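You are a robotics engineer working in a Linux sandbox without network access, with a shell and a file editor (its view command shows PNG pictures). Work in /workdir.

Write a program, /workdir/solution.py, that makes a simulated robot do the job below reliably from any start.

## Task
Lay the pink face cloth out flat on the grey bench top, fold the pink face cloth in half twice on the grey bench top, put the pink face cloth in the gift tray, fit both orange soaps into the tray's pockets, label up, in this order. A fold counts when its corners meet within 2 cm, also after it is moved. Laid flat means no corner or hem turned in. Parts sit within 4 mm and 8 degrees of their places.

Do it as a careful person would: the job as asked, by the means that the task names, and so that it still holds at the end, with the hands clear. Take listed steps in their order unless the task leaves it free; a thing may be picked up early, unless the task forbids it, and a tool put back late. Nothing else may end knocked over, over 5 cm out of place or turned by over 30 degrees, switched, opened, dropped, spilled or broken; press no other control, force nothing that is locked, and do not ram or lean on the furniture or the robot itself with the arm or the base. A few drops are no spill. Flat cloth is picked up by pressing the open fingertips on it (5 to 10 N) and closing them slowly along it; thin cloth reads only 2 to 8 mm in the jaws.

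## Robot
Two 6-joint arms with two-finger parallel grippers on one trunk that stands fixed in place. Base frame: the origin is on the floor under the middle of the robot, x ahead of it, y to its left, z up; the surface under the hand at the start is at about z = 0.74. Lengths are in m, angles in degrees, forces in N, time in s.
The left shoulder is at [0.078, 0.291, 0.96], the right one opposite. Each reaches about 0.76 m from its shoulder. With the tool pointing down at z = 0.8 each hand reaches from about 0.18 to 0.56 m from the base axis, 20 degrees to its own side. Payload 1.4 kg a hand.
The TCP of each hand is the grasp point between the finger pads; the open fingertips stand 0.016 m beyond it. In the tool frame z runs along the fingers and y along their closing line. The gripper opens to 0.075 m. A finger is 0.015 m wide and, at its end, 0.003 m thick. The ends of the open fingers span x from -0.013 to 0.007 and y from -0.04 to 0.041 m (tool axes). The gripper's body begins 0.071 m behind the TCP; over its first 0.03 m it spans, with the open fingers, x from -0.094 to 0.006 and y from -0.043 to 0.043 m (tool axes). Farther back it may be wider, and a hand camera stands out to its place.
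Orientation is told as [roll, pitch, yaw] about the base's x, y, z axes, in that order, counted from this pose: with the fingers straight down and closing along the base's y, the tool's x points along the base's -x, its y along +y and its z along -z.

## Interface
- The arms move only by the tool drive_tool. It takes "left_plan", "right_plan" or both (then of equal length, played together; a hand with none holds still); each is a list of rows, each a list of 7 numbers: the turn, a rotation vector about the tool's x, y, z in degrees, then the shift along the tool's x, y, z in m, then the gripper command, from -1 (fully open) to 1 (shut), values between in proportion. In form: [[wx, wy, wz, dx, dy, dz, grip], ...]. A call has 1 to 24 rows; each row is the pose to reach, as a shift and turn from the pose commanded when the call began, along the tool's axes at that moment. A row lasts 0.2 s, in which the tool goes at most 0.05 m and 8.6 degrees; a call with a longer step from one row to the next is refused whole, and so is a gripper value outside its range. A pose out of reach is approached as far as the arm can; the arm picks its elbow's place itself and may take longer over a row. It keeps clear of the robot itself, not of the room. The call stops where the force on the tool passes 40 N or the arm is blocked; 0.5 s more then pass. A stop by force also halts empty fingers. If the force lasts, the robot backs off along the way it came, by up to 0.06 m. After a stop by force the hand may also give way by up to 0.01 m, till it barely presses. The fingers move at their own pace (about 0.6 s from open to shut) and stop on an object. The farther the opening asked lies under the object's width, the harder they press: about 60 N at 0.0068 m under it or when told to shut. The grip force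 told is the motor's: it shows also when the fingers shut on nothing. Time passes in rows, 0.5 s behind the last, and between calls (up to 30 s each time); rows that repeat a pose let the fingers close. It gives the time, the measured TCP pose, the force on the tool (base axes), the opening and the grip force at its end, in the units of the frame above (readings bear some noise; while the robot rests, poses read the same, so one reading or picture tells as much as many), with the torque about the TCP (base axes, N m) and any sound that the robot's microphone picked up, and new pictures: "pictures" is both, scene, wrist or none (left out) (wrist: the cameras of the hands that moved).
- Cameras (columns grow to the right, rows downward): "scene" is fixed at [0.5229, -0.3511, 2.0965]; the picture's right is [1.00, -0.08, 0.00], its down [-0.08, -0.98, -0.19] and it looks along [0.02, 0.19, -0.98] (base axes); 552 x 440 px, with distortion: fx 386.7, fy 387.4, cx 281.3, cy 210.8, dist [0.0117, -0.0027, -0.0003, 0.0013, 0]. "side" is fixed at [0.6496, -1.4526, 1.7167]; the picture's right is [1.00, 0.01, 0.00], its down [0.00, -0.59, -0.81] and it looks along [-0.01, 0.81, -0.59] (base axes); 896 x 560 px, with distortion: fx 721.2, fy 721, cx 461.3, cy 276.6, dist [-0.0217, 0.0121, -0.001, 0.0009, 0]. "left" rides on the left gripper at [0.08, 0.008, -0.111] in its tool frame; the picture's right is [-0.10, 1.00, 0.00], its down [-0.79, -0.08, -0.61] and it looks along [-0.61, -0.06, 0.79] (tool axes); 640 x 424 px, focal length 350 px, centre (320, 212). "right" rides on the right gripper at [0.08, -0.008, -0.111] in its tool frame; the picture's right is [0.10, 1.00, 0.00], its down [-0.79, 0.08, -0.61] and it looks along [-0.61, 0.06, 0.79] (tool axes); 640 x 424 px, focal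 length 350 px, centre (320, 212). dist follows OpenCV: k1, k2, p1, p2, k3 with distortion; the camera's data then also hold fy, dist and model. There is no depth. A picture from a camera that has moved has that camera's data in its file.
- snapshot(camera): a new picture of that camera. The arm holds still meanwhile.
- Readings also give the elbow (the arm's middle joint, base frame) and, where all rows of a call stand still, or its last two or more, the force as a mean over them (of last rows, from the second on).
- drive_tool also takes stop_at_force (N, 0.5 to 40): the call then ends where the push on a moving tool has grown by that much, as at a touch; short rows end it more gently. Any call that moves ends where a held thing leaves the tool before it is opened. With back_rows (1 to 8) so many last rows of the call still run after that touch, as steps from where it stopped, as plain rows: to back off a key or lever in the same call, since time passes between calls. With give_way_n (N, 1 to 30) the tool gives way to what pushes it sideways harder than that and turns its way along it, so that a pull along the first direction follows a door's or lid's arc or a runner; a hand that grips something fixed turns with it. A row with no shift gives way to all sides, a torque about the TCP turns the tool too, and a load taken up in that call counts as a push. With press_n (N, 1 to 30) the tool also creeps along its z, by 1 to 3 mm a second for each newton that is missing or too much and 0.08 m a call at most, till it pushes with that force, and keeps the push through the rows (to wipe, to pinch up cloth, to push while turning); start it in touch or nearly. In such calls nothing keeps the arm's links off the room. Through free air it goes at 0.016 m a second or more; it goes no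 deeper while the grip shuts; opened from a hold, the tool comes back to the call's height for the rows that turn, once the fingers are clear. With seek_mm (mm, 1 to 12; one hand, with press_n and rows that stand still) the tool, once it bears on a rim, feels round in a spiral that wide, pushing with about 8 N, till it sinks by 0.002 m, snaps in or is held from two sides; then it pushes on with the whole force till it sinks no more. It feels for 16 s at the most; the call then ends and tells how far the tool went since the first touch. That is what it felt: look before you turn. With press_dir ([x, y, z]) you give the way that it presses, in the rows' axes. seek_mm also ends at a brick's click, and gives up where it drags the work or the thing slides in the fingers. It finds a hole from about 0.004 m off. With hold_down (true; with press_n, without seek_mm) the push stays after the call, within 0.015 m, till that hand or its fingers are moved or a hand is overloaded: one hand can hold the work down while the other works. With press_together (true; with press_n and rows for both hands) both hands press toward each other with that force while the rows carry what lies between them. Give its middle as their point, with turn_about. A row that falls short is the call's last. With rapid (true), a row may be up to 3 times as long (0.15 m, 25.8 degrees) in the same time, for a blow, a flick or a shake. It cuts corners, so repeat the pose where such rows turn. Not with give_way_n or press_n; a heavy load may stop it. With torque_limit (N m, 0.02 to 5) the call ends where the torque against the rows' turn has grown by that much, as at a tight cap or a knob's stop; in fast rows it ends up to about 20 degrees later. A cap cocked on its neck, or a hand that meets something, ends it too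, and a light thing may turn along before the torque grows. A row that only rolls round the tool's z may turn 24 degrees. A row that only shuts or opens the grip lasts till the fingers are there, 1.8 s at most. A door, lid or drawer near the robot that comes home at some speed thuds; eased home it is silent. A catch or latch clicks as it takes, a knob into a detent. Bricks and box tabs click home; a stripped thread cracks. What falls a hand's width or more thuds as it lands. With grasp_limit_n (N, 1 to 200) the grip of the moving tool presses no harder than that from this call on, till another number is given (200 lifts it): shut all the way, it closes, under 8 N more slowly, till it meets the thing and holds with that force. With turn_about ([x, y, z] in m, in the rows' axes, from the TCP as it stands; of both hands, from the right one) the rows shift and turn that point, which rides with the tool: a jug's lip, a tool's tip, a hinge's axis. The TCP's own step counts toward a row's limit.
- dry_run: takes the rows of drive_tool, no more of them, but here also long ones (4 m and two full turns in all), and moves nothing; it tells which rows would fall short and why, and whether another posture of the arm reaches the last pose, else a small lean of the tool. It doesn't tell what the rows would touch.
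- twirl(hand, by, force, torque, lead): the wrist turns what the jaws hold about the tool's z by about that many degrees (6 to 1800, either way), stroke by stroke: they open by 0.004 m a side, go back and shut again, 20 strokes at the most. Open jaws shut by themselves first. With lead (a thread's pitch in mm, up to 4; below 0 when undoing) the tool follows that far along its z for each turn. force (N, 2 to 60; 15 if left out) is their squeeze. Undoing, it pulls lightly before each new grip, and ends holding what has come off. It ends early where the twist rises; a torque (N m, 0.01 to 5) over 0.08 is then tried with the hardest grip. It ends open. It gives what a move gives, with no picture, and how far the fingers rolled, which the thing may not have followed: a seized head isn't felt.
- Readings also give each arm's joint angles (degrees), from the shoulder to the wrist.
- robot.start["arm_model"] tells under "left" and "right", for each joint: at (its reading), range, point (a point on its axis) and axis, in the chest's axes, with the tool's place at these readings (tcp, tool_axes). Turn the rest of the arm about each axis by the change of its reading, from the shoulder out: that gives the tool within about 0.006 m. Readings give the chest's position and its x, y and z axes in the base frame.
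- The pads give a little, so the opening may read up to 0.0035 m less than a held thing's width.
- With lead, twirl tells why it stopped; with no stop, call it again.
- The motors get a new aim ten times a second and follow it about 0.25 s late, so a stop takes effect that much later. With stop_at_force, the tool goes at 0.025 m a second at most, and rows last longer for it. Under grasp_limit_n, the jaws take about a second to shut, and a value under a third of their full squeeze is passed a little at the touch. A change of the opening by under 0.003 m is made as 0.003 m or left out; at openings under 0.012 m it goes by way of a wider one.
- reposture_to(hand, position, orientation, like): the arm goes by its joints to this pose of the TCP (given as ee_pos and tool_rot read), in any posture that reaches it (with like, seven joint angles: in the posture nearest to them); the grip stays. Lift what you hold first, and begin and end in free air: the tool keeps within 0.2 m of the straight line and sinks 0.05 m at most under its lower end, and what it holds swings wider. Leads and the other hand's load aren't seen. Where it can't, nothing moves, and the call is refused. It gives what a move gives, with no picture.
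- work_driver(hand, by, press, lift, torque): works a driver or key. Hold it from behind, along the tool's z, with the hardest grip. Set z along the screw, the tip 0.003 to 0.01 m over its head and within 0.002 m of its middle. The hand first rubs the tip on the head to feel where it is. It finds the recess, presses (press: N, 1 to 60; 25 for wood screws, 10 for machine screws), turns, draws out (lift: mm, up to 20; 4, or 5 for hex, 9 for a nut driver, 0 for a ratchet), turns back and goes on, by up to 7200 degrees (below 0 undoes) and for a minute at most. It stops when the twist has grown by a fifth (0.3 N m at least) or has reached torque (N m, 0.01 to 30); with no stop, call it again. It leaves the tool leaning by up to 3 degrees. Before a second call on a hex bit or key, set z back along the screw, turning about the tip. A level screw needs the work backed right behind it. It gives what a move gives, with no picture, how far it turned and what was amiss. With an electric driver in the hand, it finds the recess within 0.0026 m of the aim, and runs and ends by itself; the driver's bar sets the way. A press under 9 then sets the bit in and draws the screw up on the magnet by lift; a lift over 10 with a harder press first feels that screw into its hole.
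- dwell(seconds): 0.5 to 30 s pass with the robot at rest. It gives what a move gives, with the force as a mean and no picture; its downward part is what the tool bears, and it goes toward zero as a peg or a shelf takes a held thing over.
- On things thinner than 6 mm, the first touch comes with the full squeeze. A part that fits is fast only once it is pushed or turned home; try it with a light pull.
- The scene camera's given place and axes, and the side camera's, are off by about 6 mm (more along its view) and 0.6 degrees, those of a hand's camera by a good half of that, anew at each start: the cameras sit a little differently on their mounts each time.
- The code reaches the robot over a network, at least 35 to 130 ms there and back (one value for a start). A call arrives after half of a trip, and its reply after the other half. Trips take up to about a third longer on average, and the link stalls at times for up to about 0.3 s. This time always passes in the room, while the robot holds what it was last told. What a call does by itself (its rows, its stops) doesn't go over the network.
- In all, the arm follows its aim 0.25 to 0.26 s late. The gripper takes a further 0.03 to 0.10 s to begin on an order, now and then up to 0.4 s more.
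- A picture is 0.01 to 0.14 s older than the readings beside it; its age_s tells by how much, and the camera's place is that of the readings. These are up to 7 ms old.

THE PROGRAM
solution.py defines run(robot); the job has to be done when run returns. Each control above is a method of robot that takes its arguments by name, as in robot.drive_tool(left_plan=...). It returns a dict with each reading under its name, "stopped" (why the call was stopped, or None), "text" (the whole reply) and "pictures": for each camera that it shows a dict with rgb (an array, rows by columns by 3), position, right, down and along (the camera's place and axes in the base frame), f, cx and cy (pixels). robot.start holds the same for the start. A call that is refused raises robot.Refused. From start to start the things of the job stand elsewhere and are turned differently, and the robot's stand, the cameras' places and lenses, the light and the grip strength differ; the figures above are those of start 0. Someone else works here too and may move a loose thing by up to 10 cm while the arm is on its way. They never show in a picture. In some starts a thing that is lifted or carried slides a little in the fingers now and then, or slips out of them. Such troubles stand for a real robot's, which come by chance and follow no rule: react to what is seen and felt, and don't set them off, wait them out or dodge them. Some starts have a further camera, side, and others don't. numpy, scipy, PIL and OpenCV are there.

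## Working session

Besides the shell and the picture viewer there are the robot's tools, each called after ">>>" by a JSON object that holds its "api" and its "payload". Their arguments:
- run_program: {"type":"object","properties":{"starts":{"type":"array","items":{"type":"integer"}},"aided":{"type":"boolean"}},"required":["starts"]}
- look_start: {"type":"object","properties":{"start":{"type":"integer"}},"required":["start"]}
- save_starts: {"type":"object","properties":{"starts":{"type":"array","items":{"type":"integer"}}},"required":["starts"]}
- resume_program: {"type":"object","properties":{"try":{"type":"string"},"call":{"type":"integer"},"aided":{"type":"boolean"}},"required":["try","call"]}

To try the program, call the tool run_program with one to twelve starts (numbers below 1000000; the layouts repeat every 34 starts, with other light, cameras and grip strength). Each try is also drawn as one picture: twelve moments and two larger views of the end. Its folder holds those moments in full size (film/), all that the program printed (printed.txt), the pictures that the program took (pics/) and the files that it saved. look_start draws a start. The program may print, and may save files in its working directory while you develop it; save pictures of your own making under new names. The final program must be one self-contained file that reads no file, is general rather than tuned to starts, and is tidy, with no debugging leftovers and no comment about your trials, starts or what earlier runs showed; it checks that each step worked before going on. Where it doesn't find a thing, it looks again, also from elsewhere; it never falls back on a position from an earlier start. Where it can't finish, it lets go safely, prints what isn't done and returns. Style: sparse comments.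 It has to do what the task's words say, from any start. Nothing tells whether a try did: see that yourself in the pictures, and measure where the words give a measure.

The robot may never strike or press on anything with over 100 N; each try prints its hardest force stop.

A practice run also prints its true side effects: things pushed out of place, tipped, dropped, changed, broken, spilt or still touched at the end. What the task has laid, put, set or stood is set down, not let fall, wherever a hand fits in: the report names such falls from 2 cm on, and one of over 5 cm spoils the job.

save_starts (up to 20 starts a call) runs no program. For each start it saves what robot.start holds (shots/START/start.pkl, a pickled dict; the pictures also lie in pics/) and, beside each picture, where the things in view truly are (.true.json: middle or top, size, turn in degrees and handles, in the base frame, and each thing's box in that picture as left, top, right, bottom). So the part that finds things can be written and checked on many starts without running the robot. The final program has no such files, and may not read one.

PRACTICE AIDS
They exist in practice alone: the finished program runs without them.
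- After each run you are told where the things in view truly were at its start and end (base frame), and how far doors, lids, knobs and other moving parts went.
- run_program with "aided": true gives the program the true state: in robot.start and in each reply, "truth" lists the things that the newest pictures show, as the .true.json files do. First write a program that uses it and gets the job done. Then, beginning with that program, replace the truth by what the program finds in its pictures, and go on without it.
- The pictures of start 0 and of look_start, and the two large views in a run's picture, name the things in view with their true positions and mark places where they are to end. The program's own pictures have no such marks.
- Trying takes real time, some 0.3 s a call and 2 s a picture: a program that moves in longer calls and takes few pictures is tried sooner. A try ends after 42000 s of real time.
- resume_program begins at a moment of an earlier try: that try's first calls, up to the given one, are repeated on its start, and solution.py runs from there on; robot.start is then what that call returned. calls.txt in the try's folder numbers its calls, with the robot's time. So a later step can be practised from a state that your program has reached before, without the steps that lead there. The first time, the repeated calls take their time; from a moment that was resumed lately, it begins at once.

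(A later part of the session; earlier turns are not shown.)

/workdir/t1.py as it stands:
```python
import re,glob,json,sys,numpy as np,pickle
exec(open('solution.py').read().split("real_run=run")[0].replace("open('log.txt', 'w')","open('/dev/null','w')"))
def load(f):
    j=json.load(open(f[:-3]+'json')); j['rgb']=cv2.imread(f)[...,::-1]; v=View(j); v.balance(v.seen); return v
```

```bash
cd /workdir; cat src/e_cloth.py
```

```text
# ---------------------------------------------------------------- the cloth

# The height of the cloth's silhouette by its layers; 3 stands for a heap.
EDGE = {1: 0.003, 2: 0.013, 3: 0.009, 4: 0.02}
BED_LEVEL = TRAY[2] + BED[2]
# The packet hangs by its open corner, so it is drawn down along its diagonal: (to the spine, to its left, up).
DESCENT = ((0.06, 0.038, 0.18), (0.06, 0.038, 0.13), (0.053, 0.035, 0.1), (0.034, 0.02, 0.069),
           (0.012, 0.007, 0.046), (0, 0, 0.032), (0, 0, 0.024))


class Spot:
    """A pinch at `at`, steered by the outline's point `mark`.

    At an edge, one finger pins the cloth there while the other sweeps the edge `inward` against it;
    the hand leans as it closes, so that the sweeping finger stays `step` below the pinning one.
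    """

    def __init__(self, at, mark, R, inward=None, step=0.0, trim=0.0):
        self.at, self.mark, self.R, self.inward, self.step, self.trim = at, mark, R, inward, step, trim

    def pads(self, pose, width):
        """The ends of the pinning and of the sweeping finger."""
        p, R = pose
        half = width / 2 * R[:, 1] * np.sign(R[:2, 1] @ self.inward)
        return tips(p, R) + half, tips(p, R) - half

    def stop(self, width, height, rock=0.0):
        """The fingertips' middle at an opening, with the lower one at a height, and the orientation."""
        if self.inward is None:
            return self.at, height, width, self.R
        lean = self.trim + math.asin(min((self.step + rock) / max(width, 0.016), 0.64))
        R = turn_of(-lean * np.r_[left_of(self.inward), 0]) @ self.R
        back = width / 2 * R[:2, 1] * np.sign(R[:2, 1] @ self.inward)
        return self.at - back, height + width / 2 * abs(R[2, 1]), width, R


def pair_of_grasps(places, options, room):
    """The cheapest orientations for both hands that keep them apart: (cost, orientations), or None."""
    left, right = (options[h][:50] for h in HANDS)
    for cost, *turns in sorted(((a[0] + b[0], a[1], b[1]) for a in left for b in right), key=lambda p: p[0]):
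        if gap_between(*[(over(places[h], 0, R), R) for h, R in zip(HANDS, turns)]) > room:
            return cost, dict(zip(HANDS, turns))
    return None


def swing_of(point, centre, to):
    """How far the cloth turns, like a trailer, when it is dragged by a point, and how much it may buckle."""
    angle = wrap(bearing(centre - point) - bearing(point - to))
    left = math.atan(math.tan(math.radians(angle / 2)) * math.exp(-norm(to - point) / 0.25))
    return 2 * math.degrees(left) - angle, max(abs(angle) - 65, 0)


def landing(tray, turn, off):
    """Where a pinch, `off` the packet's middle, ends on the tray's bed, and the way to the packet's spine."""
    trail, bed = heading(bearing(tray[1][:, 0]) + turn), points_of(tray, BED)[:2]
    bed = bed + 0.008 * left_of(unit(bed - base_of('right')[:2]))
    return bed + (off[0] - 0.007) * trail + (off[1] - 0.007) * left_of(trail), trail


def levelled(pose, pivot):
    """A pose that a hand camera saw, rid of the hand's own unknown lean about a point."""
    Q = turn_of(np.cross(pose[1][:, 2], UP))
    return pivot + Q @ (pose[0] - pivot), Q @ pose[1]


class Cloth:
    def __init__(self, rig):
        self.rig = rig
        self.shift = {h: np.zeros(2) for h in HANDS}
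        # How much too high each hand reads its height: roughly, and on top of that at the last exact pinch.
        self.lift, self.floor = dict.fromkeys(HANDS, 0.0), dict.fromkeys(HANDS, 0.0)
        self.sighted = set()
        self.tried, self.doubled = [], []
        self.tray = self.last = None
        self.near = np.array([0.31, 0.15])
        self.ahead = np.array([1.0, 0.0])
        self.spine = left_of(self.ahead)

    def place(self, x, y):
        """A point of the work area, counted from the middle of its near side."""
        return self.near + x * self.ahead + y * left_of(self.ahead)

    def look(self):
        """The cloth's outline, with the hands out of the way; also keeps the work area clear of the tray."""
        self.tray = self.rig.search(find_tray, 'the tray')
        outline = self.rig.search(find_cloth, 'the cloth')
        edge = points_of(self.tray, CUBE * TRAY)[:, 1].max()
        if edge > 0.24:
            raise Failed('the tray takes up the part of the bench that both hands reach')
        self.near[1] = np.clip(edge + 0.2, 0.15, 0.26)
        dev_outline(outline)  #DEV
        return outline

    def sight(self, hand, points, mark, radius=0.035, search=0.04, z=0.003):
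        """Update where this hand finds what an outline shows; returns the change, or None."""
        change = match_outline(self.rig.hand_view(hand), points + self.shift[hand], mark + self.shift[hand],
                               radius, search if hand in self.sighted else 0.07, z + self.lift[hand])
        log('  sight', hand, None if change is None else (change * 1000).round(), (self.shift[hand] * 1000).round(), DBG.pop('match', ''))  #DEV
        if change is not None:
            self.shift[hand] = self.shift[hand] + change
            self.sighted.add(hand)
            for other in set(HANDS) - self.sighted:
                self.shift[other] = 0.7 * self.shift[hand]
        return change

    def paths(self, ways, turns=None):
        """Poses that take the fingertips through stops (xy, height, opening, orientation), the wrists leaning apart."""
        paths = {h: [] for h in ways}
        for stops in zip(*ways.values()):
            axis = np.r_[left_of(unit(stops[0][0] - stops[-1][0])), 0]
            for tilt in np.radians(np.arange(0, 25, 2)):
                poses = [leaning(h, stop[0] + self.shift[h], stop[1] + self.lift[h],
                                 turn_of(SIGN[h] * tilt * axis) @ (stop[3] if len(stop) > 3 else turns[h]))
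                         for h, stop in zip(ways, stops)]
                if len(poses) < 2 or gap_between(*poses) > 0.028:
                    break
            for hand, pose, stop in zip(ways, poses, stops):
                paths[hand].append((*pose, stop[2] if len(stop) > 2 else None))
        return paths

    def hover(self, shape, spots, width, layers, radius=0.035):
        """Bring the open fingers over the spots as the hands' own cameras see them."""
        rig, height = self.rig, 0.014 + 0.005 * layers

        def above(z):
            return self.paths({h: [s.stop(width, z)] for h, s in spots.items()})

        high = {h: path[0][:2] for h, path in above(height + 0.055).items()}
        if not rig.travel(high, width, then=above(height + 0.022), hold=1, pictures='wrist'):
            return False
        for look in range(3):
            changes = [self.sight(h, shape, s.mark, radius, z=EDGE[layers]) for h, s in spots.items()]
            if any(c is None for c in changes):
                self.shift, self.sighted = {h: np.zeros(2) for h in HANDS}, set()
                return False
            if look and max(map(norm, changes)) < 0.008:
                break
            if not rig.move(above(height), step=0.012, hold=1, check=True):
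                return False
            rig.settle(list(spots), 0.003, 2)
            rig.stay(list(spots), pictures='wrist')
        return True

    def gauge(self, hand, shape, spot, layers):
        """Note the point of the cloth on which the inner finger has come down; returns how far it is off."""
        p, R = self.rig.pose(hand)
        pad = spot.pads((p, R), self.rig.width(hand))[0]
        level = pad[2] + min(0.007 * R[2, 0], -0.013 * R[2, 0]) - BENCH - self.lift[hand]
        self.floor[hand] = level - 0.0015 * layers
        change = self.sight(hand, shape, spot.mark, 0.022, 0.02, level + EDGE[layers] - EDGE[1])
        if change is not None and layers > 1:
            # The finger's dent bends the edges ahead, so only the nearest one is trusted.
            self.shift[hand] = self.shift[hand] - change + (change @ spot.inward) * spot.inward
        off, spot.at = pad[:2] - self.shift[hand] - spot.at, pad[:2] - self.shift[hand]
        log(f'  gauge {hand[0]} in={off @ spot.inward * 1000:.1f} side={off @ left_of(spot.inward) * 1000:.1f} level={level * 1000:.1f}')  #DEV
        return off

    def is_level(self, hands, width):
        """Learn at what height the fingertips meet the bench; True if that is about where they were meant to."""
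        errors = {}
        for hand in hands:
            p, R = self.rig.pose(hand)
            errors[hand] = tips(p, R)[2] - width / 2 * abs(R[2, 1]) - BENCH - self.lift[hand] - 0.0025
            self.lift[hand] = np.clip(self.lift[hand] + errors[hand], -0.02, 0.025)
            log('  level' if abs(errors[hand]) < 0.007 else 'NOTE level', hand, round(1000 * errors[hand], 1), round(1000 * self.lift[hand], 1))  #DEV
        return max(map(abs, errors.values())) < 0.007

    def pinch(self, shape, spots, width, layers=1, exact=False, push=6.0, level=0.0):
        """Pinch the cloth at the spots; False if it is not there or not caught."""
        rig = self.rig

        def close(hands, widths, lift=0.0, rock=0.0, **options):
            paths = self.paths({h: [s.stop(w, level + lift + 0.001, rock) for w in widths] for h, s in spots.items()})
            return rig.move({h: paths[h] for h in hands}, **options)

        def touch(start, rock, **options):
            close(spots, [width], start + 0.003, rock, step=0.008)
            close(spots, [width], 0.0, rock, step=0.002, push=4.0, hold=2, **options)
            dev_show(rig, list(spots), 'touch')  #DEV

        def heights(finger):
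            return {h: s.pads(rig.pose(h), width)[finger][2] for h, s in spots.items()}

        for tries in range(3):
            if not self.hover(shape, spots, width, layers):
                return False
            if layers == 3:
                break
            touch(0.003, 0.007 * exact)
            if tries == 2 or self.is_level(spots, width):
                break
            rig.rise(spots, 0.06)
        if exact:
            bench, clear = heights(1), 0.01 + 0.005 * layers
            for tries in range(3):
                shifts, wanted = dict(self.shift), {h: s.at for h, s in spots.items()}
                close(spots, [width], clear, -0.005, step=0.012)
                touch(0.003 * layers, -0.005, pictures='wrist')
                cloth = heights(0)
                offs = {h: self.gauge(h, shape, s, layers) for h, s in spots.items()}
                if tries == 2 or all(abs(off @ spots[h].inward) < 0.005 and norm(off) < 0.01
                                     for h, off in offs.items()):
                    break
                log('NOTE again')  #DEV
                close(spots, [width], clear, -0.005, step=0.012)
                for hand, spot in spots.items():
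                    spot.at, self.shift[hand] = wanted[hand], shifts[hand] - 0.8 * offs[hand]
            bias = 0.001 if layers < 4 else -0.003
            if layers == 4: bias = VAR.get('bias', bias)  #DEV
            for hand, spot in spots.items():
                spot.trim = np.clip(cloth[hand] - bench[hand] - spot.step - bias, -0.005, 0.005) / width
                log(f'  LEVEL {hand[0]} layers={layers} bench={(bench[hand] - BENCH) * 1000:.1f} step={(cloth[hand] - bench[hand]) * 1000:.1f} trim={math.degrees(spot.trim):.1f}')  #DEV
        elif layers == 3 and not close(spots, [width], step=0.008):
            return False
        # Small changes of the opening get lost, so the last one is large.
        widths = [*np.linspace(width, 0.013, math.ceil((width - 0.013) / 0.0045) + 1), 0.0012 * exact]
        if not close(spots, widths, push=push, hold=3):
            close(spots, [0], push=push, hold=2)
        dev_show(rig, list(spots), 'pinch')  #DEV
        slack = [h for h in spots if rig.squeeze(h) < 5]
        if slack:
            close(slack, [0.008, 0], push=push, hold=3)
            dev_show(rig, slack, 'regrip')  #DEV
        return all(rig.width(h) > 0.001 for h in spots)

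    def carry(self, ways, turns=None, step=0.02, **options):
        """Take the fingertips through their stops; False if the cloth is lost on the way."""
        done = self.rig.move(self.paths(ways, turns), step=step, check=True, **options)
        dev_show(self.rig, list(ways), 'carry')  #DEV
        return done and all(self.rig.width(h) > 0.0008 for h in ways)

    def let_go(self):
        """Bring whatever is held down to the bench, open and lift off."""
        rig, width = self.rig, 0.045
        paths = {}
        for hand in HANDS:
            p, R = rig.arms[hand].goal
            if tips(p, R)[2] > BENCH + 0.045 and 0.0008 < rig.width(hand) < 0.025:
                paths[hand] = [(*leaning(hand, tips(p, R)[:2], 0.04, R), None)]
        if paths:
            rig.move(paths)
        poses = {h: rig.arms[h].goal for h in HANDS if rig.arms[h].width < 0.025}
        if poses:
            rig.move({h: [(p + f * width / 2 * abs(R[2, 1]) * UP, R, f * width) for f in (0.3, 0.65, 1)]
                      for h, (p, R) in poses.items()}, hold=1)
        rig.rise(HANDS, 0.1)

    def attempt(self, step, *details):
        """Make a step, let go whatever comes of it, and look again."""
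        if NOW[0] > VAR['cap']: raise TimeoutError  #DEV
        self.last = step
        try:
            step(*details)
        except (Failed, self.rig.robot.Refused) as why:
            print(f'A step was cut short: {why}')
            log('NOTE cut short', why)  #DEV
        self.let_go()
        return self.look()

    # Spreading

    def staleness(self, xy):
        return sum(norm(xy - old) < 0.03 for old in self.tried[-10:] + 4 * self.doubled)

    def hems(self, outline):
        """Pairs of corners that may be the ends of one hem: (doubt, corner, next corner), the likeliest first."""
        corners = [c for c in outline.corners if sum(norm(c.xy - old) < 0.045 for old in self.doubled) < 2]
        found = []
        for i, a in enumerate(corners):
            for b in (corners[(i + k) % len(corners)] for k in (1, 2, 3)[:len(corners) - 1]):
                length = norm(b.xy - a.xy)
                doubt = (abs(length - CLOTH) + outline.bulge(a, b)
                         + 0.002 * (max(a.angle - 100, 0) + max(b.angle - 100, 0)))
                if doubt < 0.065 and length < CLOTH + 0.02:
                    found.append((1000 * doubt + 5 * (self.staleness(a.xy) + self.staleness(b.xy)), a, b))
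        return sorted(found, key=lambda f: f[0])

    def lay_stop(self, hand, x, z):
        return self.place(0.025 + x, SIGN[hand] * (CLOTH / 2 - 0.018)), z

    def hem_holds(self, a, b):
        """Ways for both hands to take a hem by its ends: (cost, spots, orientations at the end)."""
        inward = left_of(unit(b.xy - a.xy))
        for pair, by_edge in itertools.product(((a, b), (b, a)), (True, False)):
            ends, side = dict(zip(HANDS, pair)), unit(pair[0].xy - pair[1].xy)
            square = wrap(bearing(left_of(self.ahead)) - bearing(side))
            if abs(square) > 92:
                continue
            if by_edge:
< truncated lines 291-543 >
...], way, out, heights))
        log('  SPAN', [s and round(1000 * s, 1) for s in spans], 0)  #DEV
        return None if None in spans else np.array(spans)

    def lay_on(self, shape, marks, ends, turns, way, layers, stages, veer=0.0):
        """Bring held edges down on `ends` by sight, steeply so that nothing slides, and let them unroll.

        Each stage is (stops, search, trust, spans, gains). The cameras look along the hem and judge that
        distance poorly, so it counts only by a share. The crease is steered to `spans` from the far edge.
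        The gains are for its place, for its slant, and for taking back what earlier stages have pulled.
        The edges `veer` to the left only on the last leg, where that no longer rolls the crease aslant.
        """
        rig, start, side, ends, pulled = self.rig, dict(self.shift), left_of(way), dict(ends), 0.0

        def approach(*stops, **options):
            return self.carry({h: [(xy - x * way, self.floor[h] + z) for x, z in stops] for h, xy in ends.items()},
                              turns, 0.015, hold=1, **options)

        for stops, search, trust, wanted, gains in stages:
            if not approach(*stops):
                break
            if search < 0.03:
                rig.settle(list(ends), 0.002, 2)
            rig.stay(list(ends), pictures='wrist')
            before = dict(self.shift)
            for hand in ends:
                self.sight(hand, shape, marks[hand], 0.022, search, self.floor[hand] + EDGE[layers] + 0.001)
            seen = np.array([self.shift[h] - start[h] for h in ends])
            # Where the lower layer has swung round, the upper one unrolls aslant.
            swing = (seen[0] - seen[1]) @ way + 0.021 if len(seen) > 1 else 0.0
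            aside = trust * np.clip(seen.mean(0) @ side + 0.22 * swing, -0.025, 0.025)
            log('  ASIDE', round(1000 * swing), (seen @ side * 1000).round(), round(1000 * aside))  #DEV
            for hand, change in zip(ends, seen):
                self.shift[hand] = self.shift[hand] + (aside - change @ side) * side
            spans = self.spans(ends, way, layers) if wanted else None
            if spans is not None and abs(spans - wanted).max() < 0.025:
                lag, moved = spans - wanted, np.mean([self.shift[h] - before[h] for h in ends], 0) @ way
                pull = gains[0] * lag.mean() - moved - gains[2] * pulled
                slant, pulled = gains[1] * np.clip(lag[0] - lag[-1], -0.01, 0.01), pulled + pull
                ends = {h: xy + (pull + SIGN[h] * slant) * way - 0.3 * slant * side for h, xy in ends.items()}
            dev_track('lay', self, *VAR['uv'])  #DEV
        else:
            level, ends = 0.003 + 0.005 * layers, {h: xy + veer * side for h, xy in ends.items()}
            pins = {h: Spot(xy - 0.003 * way, None, tool(yaw_of(turns[h]), pitch_of(turns[h])), -way)
                    for h, xy in ends.items()}
            if approach((0.005, 0.018 + 0.008 * layers), (0, 0.004 + 0.008 * layers)):
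                dev_phase(self, 'low', layers)  #DEV
                self.carry({h: [(*s.stop(0.006, self.floor[h] + level)[:2], None, s.R)] for h, s in pins.items()},
                           None, 0.008, hold=1)
                dev_phase(self, 'pin', layers)  #DEV
                self.unroll(pins, level, 0.04 + 0.006 * layers, -0.3, 0.03 * (layers == 1))
                self.pat(pins, 0.03 * (layers - 1) * side, 0.008 * layers - 0.003)
        self.shift = start

    def first_fold(self, outline):
        """Lift the near hem till the rest has slid closer, then lay it on the far hem."""
        log('FOLD1')  #DEV
        quad, u, v = self.frame_of(outline)
        dev_order(quad); VAR['uv'] = u, v  #DEV
        spots = self.near_corners(outline)
        if not self.pinch(quad, spots, 0.048, exact=True):
            return
        slid, ends = quad - 0.115 * u, {}
        marks, turns = dict(zip(HANDS, slid[:1:-1])), {h: s.R for h, s in spots.items()}
        for hand, spot in spots.items():
            grip = spot.at - spot.mark
            short = grip @ u + 0.0022 + 0.0058 * SIGN[hand]
            # The upper layer is set off to the right, as the inner layers creep out in the second fold.
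            ends[hand] = marks[hand] - short * u + (grip @ v - 0.0103) * v
            log('BITE', hand, round(1000 * grip @ u), round(1000 * grip @ v), self.rig.width(hand))  #DEV
        if self.carry({h: [(s.at + 0.003 * u, 0.03), (s.at - 0.04 * u, 0.145)] for h, s in spots.items()}, turns):
            self.lay_on(slid, marks, ends, turns, u, 1,
                        [([(0.101, 0.085), (0.091, 0.06)], 0.06, 0.4, None, None),
                         ([(0.062, 0.075), (0.04, 0.068)], 0.04, 0.9, (0.1314, 0.1356), (1.3, 0.25, 0)),
                         ([(0.04, 0.068)], 0.03, 0.95, (0.1309, 0.1336), (1.2, 0.25, 0)),
                         ([(0.022, 0.055), (0.015, 0.044)], 0.02, 0.95, (0.1259, 0.1256), (0.6, 0.5, 0)),
                         ([(0.012, 0.04)], 0.02, 0.95, (0.1254, 0.1246), (1.3, 0.25, 0.42))], -0.014)

    def drift(self, quad, u, v, R):
        """How much farther ahead the left hand finds the first crease at its right end than at its left one."""
        ahead = []
        for corner, inward in ((quad[1], v), (quad[0], -v)):
            spot = Spot(corner + 0.04 * inward + 0.035 * u, corner + 0.035 * inward, R)
            if not self.hover(quad, {'left': spot}, 0.053, 4, 0.03):
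                return 0.0
            ahead.append(self.shift['left'] @ u)
        log('DRIFT', round(1000 * (ahead[0] - ahead[1]), 1))  #DEV
        return np.clip(ahead[0] - ahead[1], -0.012, 0.012)

    def second_fold(self, outline, least):
        """Lay the strip's left end on its right one, if the jaws hold a thickness of at `least` that."""
        log('FOLD2')  #DEV
        rig, hand, bite, inset = self.rig, 'left', 0.039, 0.05
        quad, u, v = self.frame_of(outline)
        VAR['uv'] = u, v  #DEV
        left, right = unit(quad[0] - quad[3]), unit(quad[1] - quad[2])
        edge, end = quad[3] + inset * left, quad[2] + inset * right
        turns = self.steady(hand, (edge, bearing(u), 0), (end + bite * v, bearing(u), 0), least=0)
        if not turns:
            return self.slide(quad, self.place(0.09, 0))
        spot = Spot(edge - bite * v, quad[3] + 0.5 * inset * left, turns[0], -v, 0.006)
        drift = self.drift(quad, u, v, turns[0])
        if not self.pinch(quad, {hand: spot}, bite + 0.014, 2, True, push=8.0):
            return
        # The hand keeps its distance from the first crease.
        crease = unit(quad[0] - quad[1])
        end = spot.at + ((end + edge - 2 * spot.at) @ v + 0.0079) * crease + 0.55 * drift * u
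        rise = [(spot.at + f * (end - spot.at), z) for f, z in ((0.3, 0.085), (0.45, 0.095))]
        if (self.carry({hand: [(spot.at - 0.004 * v, 0.025, None, spot.stop(0, 0)[3])]}) and rig.width(hand) > least
                and self.carry({hand: rise}, {hand: turns[0]}) and rig.width(hand) > least):
            self.lay_on(quad, {hand: quad[2]}, {hand: end}, {hand: turns[1]}, -v, 2,
                        [([(0.062, 0.096)], 0.06, 0.2, None, None),
                         ([(0.042, 0.088), (0.022, 0.07)], 0.04, 0.2, (0.133,), (0.9, 0, 0)),
                         ([(0.011, 0.053)], 0.02, 0.2, (0.124,), (1.0, 0, 0))])
        else:
            log('NOTE thin', rig.width(hand))  #DEV
            # The lower layer is slipping out: draw the end back taut and let it settle.
            self.carry({hand: [(spot.at + 0.008 * v, 0.04, None, turns[0])]})
            self.carry({hand: [(spot.at + 0.02 * v, 0.04, 0.04), (spot.at + 0.035 * v, 0.05, 0.06)]},
                       {hand: turns[0]}, 0.008)

    # Stowing

    def slide(self, quad, to):
        """Press the open fingers on the folded cloth and shift it as a whole."""
        log('SLIDE', quad.mean(0), to)  #DEV
        at = quad.mean(0)
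        for hand in sorted(HANDS, key=lambda h: norm(at - base_of(h)[:2])):
            yaw = bearing(at - base_of(hand)[:2])
            turns = self.steady(hand, (at, yaw, 0), (to, yaw, 0))
            if turns:
                break
        else:
            raise Failed('the folded cloth is out of reach')
        turn = {hand: turns[0]}
        if (self.hover(quad, {hand: Spot(at, at, turns[0])}, 0.056, 4, 0.07)
                and self.carry({hand: [(at, 0.012)]}, turn, 0.01)
                and self.carry({hand: [(at, 0.009)]}, turn, push=5.0, hold=1)):
            self.carry({hand: [(to, 0.009)]}, turn, 0.01, push=5.0, hold=1)

    def in_tray(self, points):
        return (points - self.tray[0][:2]) @ self.tray[1][:2, :2]

    def overhang(self, points):
        """How far the points reach beyond the tray's bed."""
        return abs(self.in_tray(points) - BED[:2]).max() - HALF_BED

    def stow_plan(self, at, inward, off):
        """How best to pinch the packet at a place and land it: (orientation, turn in the tray), or None."""
        hand, plans, yaw = 'right', [], bearing(inward) - 90
        poses = (at - 0.025 * inward, yaw, 8), (at, yaw, 40)
        for turn in (0, 90, 180, 270):
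            end, trail = landing(self.tray, turn, off)
            azimuth, final = bearing(end - base_of(hand)[:2]), bearing(trail) - 90
            if abs(wrap(final - azimuth)) < 100:
                both = self.steady(hand, *poses, (end, final, 35), (end + 0.06 * trail, final, 40),
                                   (end - 0.025 * trail, final, 10), least=-4)
                turns = both or self.steady(hand, *poses, least=-4)
                if turns:
                    pitch = pitch_of(turns[0])
                    plans.append((abs(pitch) + 50 * (not both) + 0.1 * abs(wrap(final - yaw)), tool(yaw, pitch), turn))
        log('  plans', [(round(c), round(pitch_of(R)), t) for c, R, t in plans])  #DEV
        return min(plans, key=lambda p: p[0])[1:] if plans else None

    def stow(self, outline, least):
        """Scoop the packet up beside its open corner and draw it down into the tray."""
        log('STOW')  #DEV
        rig, hand, bite = self.rig, 'right', 0.054
        quad, u, v = self.frame_of(outline, self.spine)
        at, axes = quad[1] + 0.02 * unit(quad[0] - quad[1]) + bite * u, np.array([u, v])
        plan = self.stow_plan(at, u, axes @ (at - quad.mean(0)))
        if not plan:
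            return self.slide(quad, self.place(0.06, -0.07))
        R, turn = plan
        spot = Spot(at, quad[1] + 0.02 * v, R, u, 0.012)

        def goal(tray):
            end, trail = landing(tray, turn, axes @ (spot.at - quad.mean(0)))
            return Spot(end, None, rz(math.radians(bearing(trail) - bearing(u))) @ R, trail, 0.008, spot.trim)

        def down(*stops, **options):
            return self.carry({hand: [(end.at + x * end.inward + y * left_of(end.inward),
                                       self.floor[hand] + BED_LEVEL + z, None,
                                       end.stop(0, 0, 0.004 * (z > 0.03))[3]) for x, y, z in stops]}, **options)

        # The tray is sighted by the hand that is to land the packet, while its view is still free.
        end = goal(self.tray)
        above = self.paths({hand: [((end.at + points_of(self.tray, BED)[:2]) / 2, 0.13)]}, {hand: end.R})
        rig.travel({hand: above[hand][0][:2]}, 0.06, hold=1, pictures='wrist')
        shift = np.r_[self.shift[hand], 0]
        seen = sight_tray(rig.hand_view(hand), (self.tray[0] + shift, self.tray[1]), 0.8)
        seen = seen and levelled(seen, tips(*rig.pose(hand)))
        log('  tray', None if seen is None else (seen[0] - self.tray[0] - shift) * 1000, DBG); DBG.clear()  #DEV
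        if not self.pinch(quad, {hand: spot}, bite + 0.018, 4, True, 8.0):
            return
        rig.stay([hand], pictures='wrist'); dev_state('held', u, v)  #DEV
        if rig.width(hand) < least:
            log('NOTE thin', rig.width(hand))  #DEV
            return self.unroll({hand: spot}, 0.013, bite + 0.012)
        end = goal(self.tray if seen is None else (seen[0] - np.r_[self.shift[hand], 0], seen[1]))
        if not (self.carry({hand: [(spot.at + x * u, z) for x, z in ((0.005, 0.045), (0.025, 0.095), (0.03, 0.18))]},
                           {hand: spot.stop(0, 0)[3]})
                and down(DESCENT[0], step=0.025, hold=1)):
            return
        now = follow_tray(rig.fixed_view(), self.tray)
        log('  tray now', None if now is None else (now[0] - self.tray[0]) * 1000, DBG); DBG.clear()  #DEV
        if now is not None:
            log('NOTE tray moved', now[0] - self.tray[0])  #DEV
            end = goal(now)
            down(DESCENT[0], step=0.025, hold=1)
        if VAR.get('watch'): return VAR['watch'](self, down, end, bite)  #DEV
        if down(*DESCENT[1:-2], step=0.012) and down(*DESCENT[-2:], step=0.01, hold=1):
            self.spine = end.inward
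            rig.stay([hand], pictures='wrist'); dev_state('down', self.spine, left_of(self.spine))  #DEV
            # A hand that lags too high would leave the lowest layer buckled.
            lag = np.clip(rig.pose(hand)[0][2] - rig.arms[hand].goal[0][2] - 0.003, 0, 0.008)
            self.unroll({hand: end}, 0.015 + BED_LEVEL - lag, bite + 0.012)
            rig.stay([hand], pictures='wrist')  #DEV
            VAR['landed'] = end, self.tray if seen is None else (seen[0] - np.r_[self.shift[hand], 0], seen[1])  #DEV

    # The whole

    def fold(self, outline):
        """Fold the flat cloth twice."""
        outline = self.attempt(self.first_fold, outline)
        dev_state('fold1', *VAR['uv'])  #DEV
        for least in (0.0049, 0.0049, 0.0049, 0.003, 0.003):
            if not outline.is_folded(1, 0.5):
                break
            self.spine = left_of(self.frame_of(outline)[1])
            outline = self.attempt(self.second_fold, outline, least)
            dev_state('fold2', self.spine, left_of(self.spine))  #DEV
        return outline

    def put_in(self, outline):
        """Stow the packet as long as it lies folded on the bench."""
        for least in (0.007, 0.007, 0.007, 0.005, 0.005):
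            if not outline.is_folded(0.5, 0.5) or self.touches_tray(outline):
                break
            outline = self.attempt(self.stow, outline, least)
            dev_state('stow', self.spine, left_of(self.spine)); dev_tray(self, outline)  #DEV
        return outline

    def touches_tray(self, outline):
        return (abs(self.in_tray(outline.points)) < TRAY[:2] - 0.004).all(1).any()

    def finish(self):
        """Spread, fold and stow the cloth, beginning anew whenever it comes undone."""
        outline = self.look()
        for rounds in range(8):
            outline = self.spread(outline, rounds and outline.area < 0.56 * CLOTH ** 2)
            outline = self.put_in(self.fold(outline))
            if outline.is_folded(0.5, 0.5) and self.overhang(outline.points) < 0.012:
                return
        raise Failed('the cloth does not lie folded in the tray')
```

```bash
cd /workdir; sed -n 288,545p src/e_cloth.py
```

```text
            if abs(square) > 92:
                continue
            if by_edge:
                places = {h: c.xy - SIGN[h] * 0.018 * side + 0.012 * inward for h, c in ends.items()}
                options = {h: grasps(h, places[h] + self.shift[h], along(inward, 7), 20) for h in HANDS}
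            else:
                places = {h: c.xy + 0.02 * c.inward for h, c in ends.items()}
                options = {h: grasps(h, places[h] + self.shift[h], across(c.inward), 40) for h, c in ends.items()}
            for hand in HANDS:
                xy, z = self.lay_stop(hand, 0, 0)
                finals = [tool(yaw_of(R) + square, 12) for _, R in options[hand]]
                options[hand] = [o for o, R in zip(options[hand], finals)
                                 if abs(wrap(yaw_of(R) - bearing(xy - base_of(hand)[:2]))) < 106]
            found = pair_of_grasps(places, options, 0.025)
            if found:
                cost, turns = found
                spots = {h: Spot(places[h] + 0.016 * inward, c.xy, turns[h], inward) if by_edge
                         else Spot(places[h], c.xy, turns[h]) for h, c in ends.items()}
                cost = (0.2 * cost + 0.1 * abs(square) + 0.5 * max(abs(square) - 68, 0)
                        + (0 if by_edge else 15 + 20 * (pair[0] is b)))
                yield cost, spots, {h: tool(yaw_of(turns[h]) + square, 12) for h in HANDS}

    def hang_and_lay(self, outline, spots, turns):
        """Lift a hem till the cloth hangs free, then draw it down flat toward the robot."""
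        log('LAY', 'corner' if spots['left'].inward is None else 'edge', *[s.mark.round(2) for s in spots.values()])  #DEV

        def ways(*stops):
            return {h: [self.lay_stop(h, share * x, z) for x, z in stops] for h in HANDS}

        share = 1.0
        while share > 0.75 and max(norm(way[0][0] + self.shift[h] - base_of(h)[:2])
                                   for h, way in ways((0.34, 0)).items()) > 0.73:
            share -= 0.02

        self.tried += [s.mark for s in spots.values()]
        if not (self.pinch(outline.points, spots, 0.044)
                and self.carry({h: [(s.at, 0.04)] for h, s in spots.items()}, {h: s.R for h, s in spots.items()})):
            return
        if spots['left'].inward is None and min(map(self.rig.width, HANDS)) < 0.00235:
            log('NOTE thin corner')  #DEV
            return
        # A thick hold may be a crease and not a corner: it is used only when met for the second time.
        doubled = [h for h in spots if self.rig.width(h) > 0.0056]
        if doubled and not self.doubled:
            log('NOTE doubled')  #DEV
            self.doubled = [spots[h].mark for h in doubled]
            return
        self.doubled = 2 * [self.place(0, SIGN[h] * CLOTH / 2) for h in doubled]
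        if self.carry(ways((0.15, 0.2), (0.26, 0.31), (0.34, 0.295)), turns, 0.03, hold=3):
            self.carry(ways((0.34, 0.275), (0.34, 0.275), (0.25, 0.24), (0.16, 0.165), (0.095, 0.09), (0.06, 0.055),
                            (0.035, 0.032), (0.015, 0.017), (0, 0.008)), turns, 0.12, rapid=True)
        else:
            log('NOTE lay lost')  #DEV
            # What is still held is drawn out rather than let down in a heap.
            self.carry(ways((0.14, 0.13), (0, 0.02), (-0.03, 0.008)), turns, 0.03)

    def drags_to_bring(self, outline, a, b):
        """Drags by either end of a hem, costed by how well it then lies for both hands."""
        drags = []
        for corner, other, sign in ((a, b, 1), (b, a, -1)):
            for x in np.arange(0.0, 0.26, 0.03):
                for y in np.arange(-0.13, 0.2, 0.03):
                    to = self.place(x, y)
                    swing, buckle = swing_of(corner.xy, outline.centre, to)
                    if buckle < 20 and norm(to - corner.xy) > 0.05:
                        end = to + rz(math.radians(swing))[:2, :2] @ (other.xy - corner.xy)
                        cost = (norm(to - self.place(0.04, 0.13 * sign)) ** 2
                                + norm(end - self.place(0.04, -0.13 * sign)) ** 2
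                                + 20 * min((end - self.near) @ self.ahead + 0.03, 0) ** 2)
                        drags.append((cost + 0.01 * self.staleness(corner.xy) + 0.001 * buckle, corner, to))
        return drags

    def drags_to_open(self, outline):
        """Long outward drags, by the corners that look most like the cloth's own."""
        drags, care = [], 4.0 if outline.area > 0.7 * CLOTH ** 2 else 1.5
        for corner in outline.corners:
            for x, y, cost in ((-0.03, 0.12, 0), (-0.03, 0.04, 3), (0, -0.12, 15), (0.24, 0.17, 45), (0.2, -0.1, 55)):
                to = self.place(x, y)
                way = to - corner.xy
                if norm(way) > 0.08:
                    cost += (2 * max(corner.angle - 100, 0) + 15 * self.staleness(corner.xy)
                             + 20 * unit(way) @ corner.inward + 250 * (corner.xy - outline.centre) @ self.ahead
                             + 200 * max(0.23 - norm(way), 0) + care * swing_of(corner.xy, outline.centre, to)[1])
                    drags.append((cost, corner, to))
        return drags

    def drags_to_peel(self, outline):
        """A cloth that is doubled along its diagonal opens when the upper of two corners is drawn back across it."""
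        corner, across_it = outline.apex()
        if norm(across_it) < 0.1 or outline.area > 0.6 * CLOTH ** 2:
            return []
        places = [self.place(x, y) for x in np.arange(-0.03, 0.3, 0.03) for y in np.arange(-0.13, 0.19, 0.03)]
        return [(norm(to - corner.xy - 0.36 * unit(across_it)), corner, to) for to in places
                if (to - corner.xy) @ unit(across_it) > 0.18]

    def within_reach(self, drags, depth=0.02):
        """For each corner its cheapest drag that a hand can make: (hand, spot, where to)."""
        options, done = {}, set()
        for _, corner, to in sorted(drags, key=lambda d: d[0]):
            at = corner.xy + depth * corner.inward
            if corner not in options:
                options[corner] = [(*o, h) for h in HANDS
                                   for o in grasps(h, at + self.shift[h], across(corner.inward), 60)[:1]]
            usable = [o for o in options[corner] if norm(to - base_of(o[2])[:2]) < 0.62]
            if usable and corner not in done:
                done.add(corner)
                _, R, hand = min(usable, key=lambda o: o[0])
                yield hand, Spot(at, corner.xy, R), to

    def drag(self, outline, hand, spot, to):
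        self.tried.append(spot.mark)
        log('PULL', hand, spot.mark, to)  #DEV
        if self.pinch(outline.points, {hand: spot}, 0.044, 3):
            way, azimuth = to - spot.mark, bearing(to - base_of(hand)[:2])
            yaw = wrap(yaw_of(spot.R) - azimuth) + swing_of(spot.mark, outline.centre, to)[0]
            if self.carry({hand: [(spot.at + 0.15 * way, 0.04)]}, {hand: spot.R}, 0.03):
                self.doubled = []
                self.carry({hand: [(spot.at + 0.9 * way, 0.025), (spot.at + way, 0.007)]},
                           {hand: tool(azimuth + np.clip(yaw, -95, 95))}, 0.03)

    def peel(self, outline, hand, spot, to):
        """Pinch the top layer alone and turn it over."""
        self.tried.append(spot.mark)
        log('PEEL', hand, spot.mark, to)  #DEV
        azimuth = bearing(to - base_of(hand)[:2])
        arc = [(spot.at + f * (to - spot.at), z) for f, z in ((0.3, 0.11), (0.6, 0.11), (1, 0.02), (1, 0.007))]
        if (self.pinch(outline.points, {hand: spot}, 0.032, 3, push=4.0, level=0.002)
                and self.carry({hand: [(spot.at, 0.03)]}, {hand: spot.R})):
            self.carry({hand: arc}, {hand: tool(azimuth + np.clip(wrap(yaw_of(spot.R) - azimuth), -95, 95))}, 0.03)

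    def shake_out(self, outline):
        """Lift the cloth by one point till it hangs free, and draw it down over the work area."""
        holds = []
        for corner, depth in itertools.product(outline.corners, (0.025, 0.045, 0.07)):
            at = corner.xy + depth * corner.inward
            inside, outside = -self.overhang(at), (abs(self.in_tray(at)) - TRAY[:2]).max()
            for hand in HANDS if max(inside, outside) > 0.033 else ():
                for cost, R in grasps(hand, at + self.shift[hand], across(corner.inward), 60)[:1]:
                    cost += 600 * depth + 25 * self.staleness(corner.xy)
                    holds.append((cost, hand, Spot(at, corner.xy, R), inside > 0))
        if not holds:
            raise Failed('no hand can pinch the cloth')
        _, hand, spot, on_bed = min(holds, key=lambda h: h[0])
        log('SHAKE', hand, spot.at, on_bed)  #DEV
        self.tried.append(spot.mark)
        self.doubled = []
        base, near = base_of(hand)[:2], self.place(0, 0.05 * SIGN[hand] - 0.03)
        far = near + 0.22 * self.ahead
        far = base + min(norm(far - base), 0.62) * unit(far - base)
        turn = {hand: tool(bearing(far - base))}
        if (self.pinch(outline.points, {hand: spot}, 0.044, 3, level=BED_LEVEL * on_bed)
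                and self.carry({hand: [(spot.at, 0.1)]}, {hand: spot.R})
                and self.carry({hand: [(spot.at, 0.33), (far, 0.4)]}, turn, 0.035, hold=4)):
            self.carry({hand: [(far, 0.3), ((far + near) / 2, 0.1), (near, 0.025), (near, 0.007)]}, turn, 0.035)

    def moves(self, outline, stuck, idle):
        """The moves that may spread the cloth further, the best first."""
        hems = self.hems(outline) if outline.area > 0.56 * CLOTH ** 2 else []
        holds = [(doubt + cost, *hold) for doubt, *hem in hems[:4] for cost, *hold in self.hem_holds(*hem)]
        log('  holds', [round(h[0]) for h in holds], [round(h[0]) for h in hems])  #DEV
        for cost, *hold in sorted(holds, key=lambda h: h[0])[:3]:
            if cost < hems[0][0] + 55 + 20 * stuck:
                yield self.hang_and_lay, *hold
        if idle in (2, 4) or self.last == self.shake_out:
            for drag in self.within_reach(self.drags_to_peel(outline), 0.038):
                yield self.peel, *drag
        for drags in [self.drags_to_bring(outline, *hem[1:]) for hem in hems[:1]] + [self.drags_to_open(outline)]:
            for drag in self.within_reach(drags):
                yield self.drag, *drag
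        yield self.shake_out,

    def spread(self, outline, tangled):
        """Work on the cloth till it lies flat where both hands can fold it."""
        stuck, best, idle = 0, 0.0, 6 * tangled
        for _ in range(40):
            if outline.is_flat() and self.near_corners(outline):
                return outline
            if outline.area > best + 0.002:
                best, idle = outline.area, idle * (not best)
            if idle > (11 if outline.area > 0.7 * CLOTH ** 2 else 5) or self.touches_tray(outline):
                moves, best, idle = [(self.shake_out,)], 0.0, -1
            else:
                moves = list(itertools.islice(self.moves(outline, stuck, idle), stuck // 2 + 1))
            move, *details = moves[stuck // 2 % len(moves)]
            before, outline = outline, self.attempt(move, outline, *details)
            stuck, idle = stuck + 1 if outline.is_like(before) else 0, idle + 1
        raise Failed('the cloth does not lie flat')

    # Folding

    def frame_of(self, outline, ahead=None):
        """The outline's corners, near left, near right, far right, far left, and its axes."""
        quad = outline.quad()
        inward = np.array([left_of(unit(side)) for side in np.roll(quad, -1, 0) - quad])
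        quad = np.roll(quad, -int(np.argmax(inward @ (self.ahead if ahead is None else ahead))), 0)
        return quad, unit(quad[2] + quad[3] - quad[0] - quad[1]), unit(quad[0] + quad[3] - quad[1] - quad[2])

    def steady(self, hand, *poses, least=-12):
        """Orientations of one pitch for the fingertips at places (xy, yaw, roll), or None."""
        for pitch in sorted(range(least, 45, 2), key=abs):
            turns = [tool(yaw, pitch, roll) for _, yaw, roll in poses]
            places = [xy + self.shift[hand] for xy, *_ in poses]
            if all(reaches(hand, over(xy + k * unit(xy - base_of(hand)[:2]), z, R), R)
                   for xy, R in zip(places, turns) for k, z in ((-0.006, -0.02), (0.012, 0), (0.012, 0.04))):
                return turns
        return None

    def near_corners(self, outline):
        """The pinches for the first fold, if the flat cloth lies well for it."""
        quad, u, v = self.frame_of(outline)
        if norm((quad[0] + quad[1]) / 2 - self.near) > 0.07 or u @ self.ahead < 0.95:
            return None
        spots = {}
        for hand, corner in zip(HANDS, quad):
            s = SIGN[hand]
            at, yaw = corner - s * 0.022 * v + 0.036 * u, bearing(-s * v)
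            turns = self.steady(hand, (at - 0.019 * u, yaw, s * 5), (at + 0.094 * u, yaw, 0), least=14)
            if not turns:
                return None
            spots[hand] = Spot(at, corner, turns[1], u, 0.003)
        return spots

    def unroll(self, pins, level, width, rock=0.0, sweep=0.0):
        """Undo a pinch: one finger pins the layers down while the other lets their edge out.

        The pinning finger leaves by a `sweep` over the edge, which lays it down if it still stands.
        """
        def stop(spot, w, z, out):
            xy, *rest = spot.stop(w, z, rock * w)
            return xy - out * sweep * spot.inward, *rest

        def stops(*steps):
            return {h: [stop(s, w, self.floor[h] + level + z, out) for w, z, out in steps] for h, s in pins.items()}

        widths = np.linspace(0.014, width, math.ceil((width - 0.014) / 0.009) + 1)
        self.carry(stops(*[(w, 0, 0) for w in widths]), hold=1)
        dev_phase(self, 'open', len(pins) % 2 + 1)  #DEV
        self.carry(stops((width, 0.009, 0), (width, 0.018, 0.1), (width, 0.025, 0.8), (width, 0.047, 1)))
        dev_phase(self, 'swept', len(pins) % 2 + 1)  #DEV

    def pat(self, pins, aside, level):
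        """Pat the top layer beside the pins from the inside out, which lays down a ridge that a pinch has left."""
        dev_pat(self, 'prepat', pins)  #DEV
        steps = [(x, z, 0.008) for x in (0.022, 0.008, -0.006, -0.02) for z in (0.023, 0, 0, 0.023)]
        steps = [(0.022, 0.048, 0.008), *steps, (-0.02, 0.03, 0.03)]
        self.carry({h: [(s.at + aside + x * s.inward, self.floor[h] + level + z, w, s.R) for x, z, w in steps]
                    for h, s in pins.items()}, None, 0.009)
        dev_pat(self, 'patted', pins)  #DEV

    def spans(self, hands, way, layers):
        """The length of the fold's lower part as each hand sees it, or None."""
        spans = []
        for hand in hands:
            out = left_of(way) * SIGN[hand]
            heights = self.lift[hand] + self.floor[hand] + np.array([0.001 + 0.004 * layers, 0.011 * layers])
            spans.append(span_of(self.rig.hand_view(hand), tips(*self.rig.pose(hand))[:2], way, out, heights))
        log('  SPAN', [s and round(1000 * s, 1) for s in spans], 0)  #DEV
        return None if None in spans else np.array(spans)
```

```bash
cd /workdir; ls runs/097_start402; cat runs/097_start402/printed.txt; for f in runs/097_start402/*.txt; do echo $f; tail -n 5 $f; done; cat m2.py; cat fin.py; tail -20 finals.txt; cat t6.py
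```

```text
calls.txt
film
film.png
pics
printed.txt
solution.py
runs/097_start402/calls.txt
360 497.6 s drive_tool
361 498.7 s drive_tool
362 499.5 s drive_tool
363 499.5 s dry_run
364 504.4 s drive_tool
runs/097_start402/printed.txt
import glob,re,sys,numpy as np,itertools
from scipy.stats import norm as N
def get(runs):
    out=[]
    for r in runs:
        for f in sorted(glob.glob(f'runs/{r}_start*/log.txt')):
            c={}
            for l in open(f):
                if l.startswith('ST fold1') : c['f1']=[float(x) for x in re.findall(r'-?\d+',l[9:].replace('B-A','').replace('C-D',''))[:4]]
                if l.startswith(('ST fold2','ST stow')) and 'max=' in l: c[l.split()[1]]=[float(x) for x in re.findall(r'-?\d+',l.split(' ',2)[2])[:6]]
                if l.startswith('BED') and 'stow' in c: break
            if len(c)==3 and max(map(abs,c['stow']))<35: out.append(c['f1']+c['fold2']+c['stow'])
    return np.array(out)
def worst(X):
    P=np.concatenate([np.zeros((len(X),1,2)),X.reshape(-1,3,2)],1); return np.linalg.norm(P[:,:,None]-P[:,None],axis=3).max((1,2))
new=get(['094','096']); old=get(['086','087','088','089','091','092','093'])
print(len(new),len(old)); print(new.mean(0).round(1),new.std(0).round(1)); print(old.mean(0).round(1),old.std(0).round(1))
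for name,X in (('new',new),('old',old)):
  print(name)
  for du in (-2,0,2,4):
    row=[]
    for dv in (-7.5,-5,-2.5,0,2.5):
        d=np.array([0,0,du,dv,du,dv]); a,b=worst(X[:,4:10]+d),worst(X[:,10:]+0.7*d)
        row.append(f"{N.cdf((20-a)/1.5).mean():.2f}/{N.cdf((20-b)/1.5).mean():.2f}/{(N.cdf((20-a)/1.5)*N.cdf((20-b)/1.5)).mean():.2f}")
    print(du,*row)
import sys,re,json,itertools,math,numpy as np
np.set_printoptions(suppress=True,precision=1,linewidth=150)
# lines: start, middle, tray yaw, corners
D={}
for l in open('finals.txt'):
    if l.strip():
        k,rest=l.split(' ',1); D[k]=json.loads(rest)
def comp(F): 
    Ba,Bx,Ca,Cx,Da,Dx=F
    return np.array([Ba,Ca-Da,(Ca+Da-Ba)/2,Bx,Dx-Cx,(Cx+Dx-Bx)/2])
out=[]
for k,(mid,yaw,c) in D.items():
    if len(sys.argv)>1 and not k.startswith(tuple(sys.argv[1:])): continue
    c=np.array(c)*1000; d=np.array(mid)*1000-c[:,:2].mean(0)
    a=math.degrees(math.atan2(d[1],d[0]))-45; a=yaw+round((a-yaw)/90)*90
    u=np.array([math.cos(math.radians(a)),math.sin(math.radians(a))]); v=np.array([-u[1],u[0]])
    top=int(c[:,2].argmax()); 
    # cyclic order: top D is next to A (bottom) and C
    opts=[[(top+s*3)%4,(top+s*2)%4,(top+s)%4,top] for s in (1,-1)]
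    o=min(opts,key=lambda o:c[o[0],2]-c[o[2],2])
    P=(c[o,:2]-c[o[0],:2])@np.array([u,v]).T
    g=max(np.linalg.norm(p-q) for p,q in itertools.combinations(P,2)); adj=max(np.linalg.norm(P[i]-P[i-1]) for i in range(4))
    K=comp(np.c_[-P[1:,1],-P[1:,0]].ravel()); out.append(K)
    print(k,'max',round(g,1),'adj',round(adj,1),K,c[o,2]-740)
out=np.array(out); print(out.mean(0),out.std(0))
090_240 [[0.591,-0.212],169,[[0.636,-0.283,0.767],[0.63,-0.294,0.754],[0.636,-0.291,0.75],[0.635,-0.281,0.748]]]
090_241 [[0.508,-0.197],-136,[[0.505,-0.281,0.766],[0.516,-0.278,0.748],[0.502,-0.289,0.748],[0.499,-0.291,0.753]]]
090_242 [[0.448,-0.209],-79,[[0.529,-0.238,0.766],[0.53,-0.255,0.756],[0.532,-0.247,0.75],[0.523,-0.241,0.748]]]
090_243 [[0.567,-0.189],-109,[[0.604,-0.264,0.769],[0.592,-0.275,0.764],[0.584,-0.282,0.748],[0.581,-0.271,0.748]]]
090_244 [[0.5,-0.25],-167,[[0.57,-0.291,0.771],[0.573,-0.303,0.757],[0.573,-0.302,0.748],[0.576,-0.279,0.748]]]
090_245 [[0.517,-0.287],-116,[[0.56,-0.36,0.771],[0.551,-0.373,0.758],[0.557,-0.369,0.751],[0.551,-0.362,0.748]]]
090_246 [[0.493,-0.353],159,[[0.526,-0.426,0.769],[0.517,-0.437,0.768],[0.515,-0.434,0.748],[0.523,-0.429,0.748]]]
090_247 [[0.561,-0.081],-146,[[0.556,-0.16,0.781],[0.549,-0.172,0.783],[0.559,-0.169,0.774],[0.552,-0.152,0.748]]]
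090_248 [[0.566,-0.197],-140,[[0.571,-0.284,0.767],[0.553,-0.286,0.757],[0.56,-0.291,0.75],[0.564,-0.281,0.748]]]
090_249 [[0.491,-0.314],-78,[[0.451,-0.391,0.77],[0.439,-0.388,0.759],[0.441,-0.387,0.75],[0.454,-0.391,0.748]]]
090_250 [[0.437,-0.212],-77,[[0.507,-0.255,0.768],[0.512,-0.267,0.761],[0.509,-0.271,0.75],[0.504,-0.259,0.748]]]
090_251 [[0.536,-0.145],-79,[[0.598,-0.193,0.782],[0.597,-0.205,0.759],[0.617,-0.189,0.754],[0.599,-0.174,0.748]]]
exec(open('t1.py').read())
ims=[]
for f in sorted(glob.glob(sys.argv[1]+'/pics/*scene.png')):
    P=Patch(load(f),(0.15,-0.15),(0.75,0.45),0.0025); ims.append(np.clip(P.rgb,0,255).astype(np.uint8)[...,::-1])
cv2.imwrite('v/o1.png',np.hstack(ims[-7:]))
```

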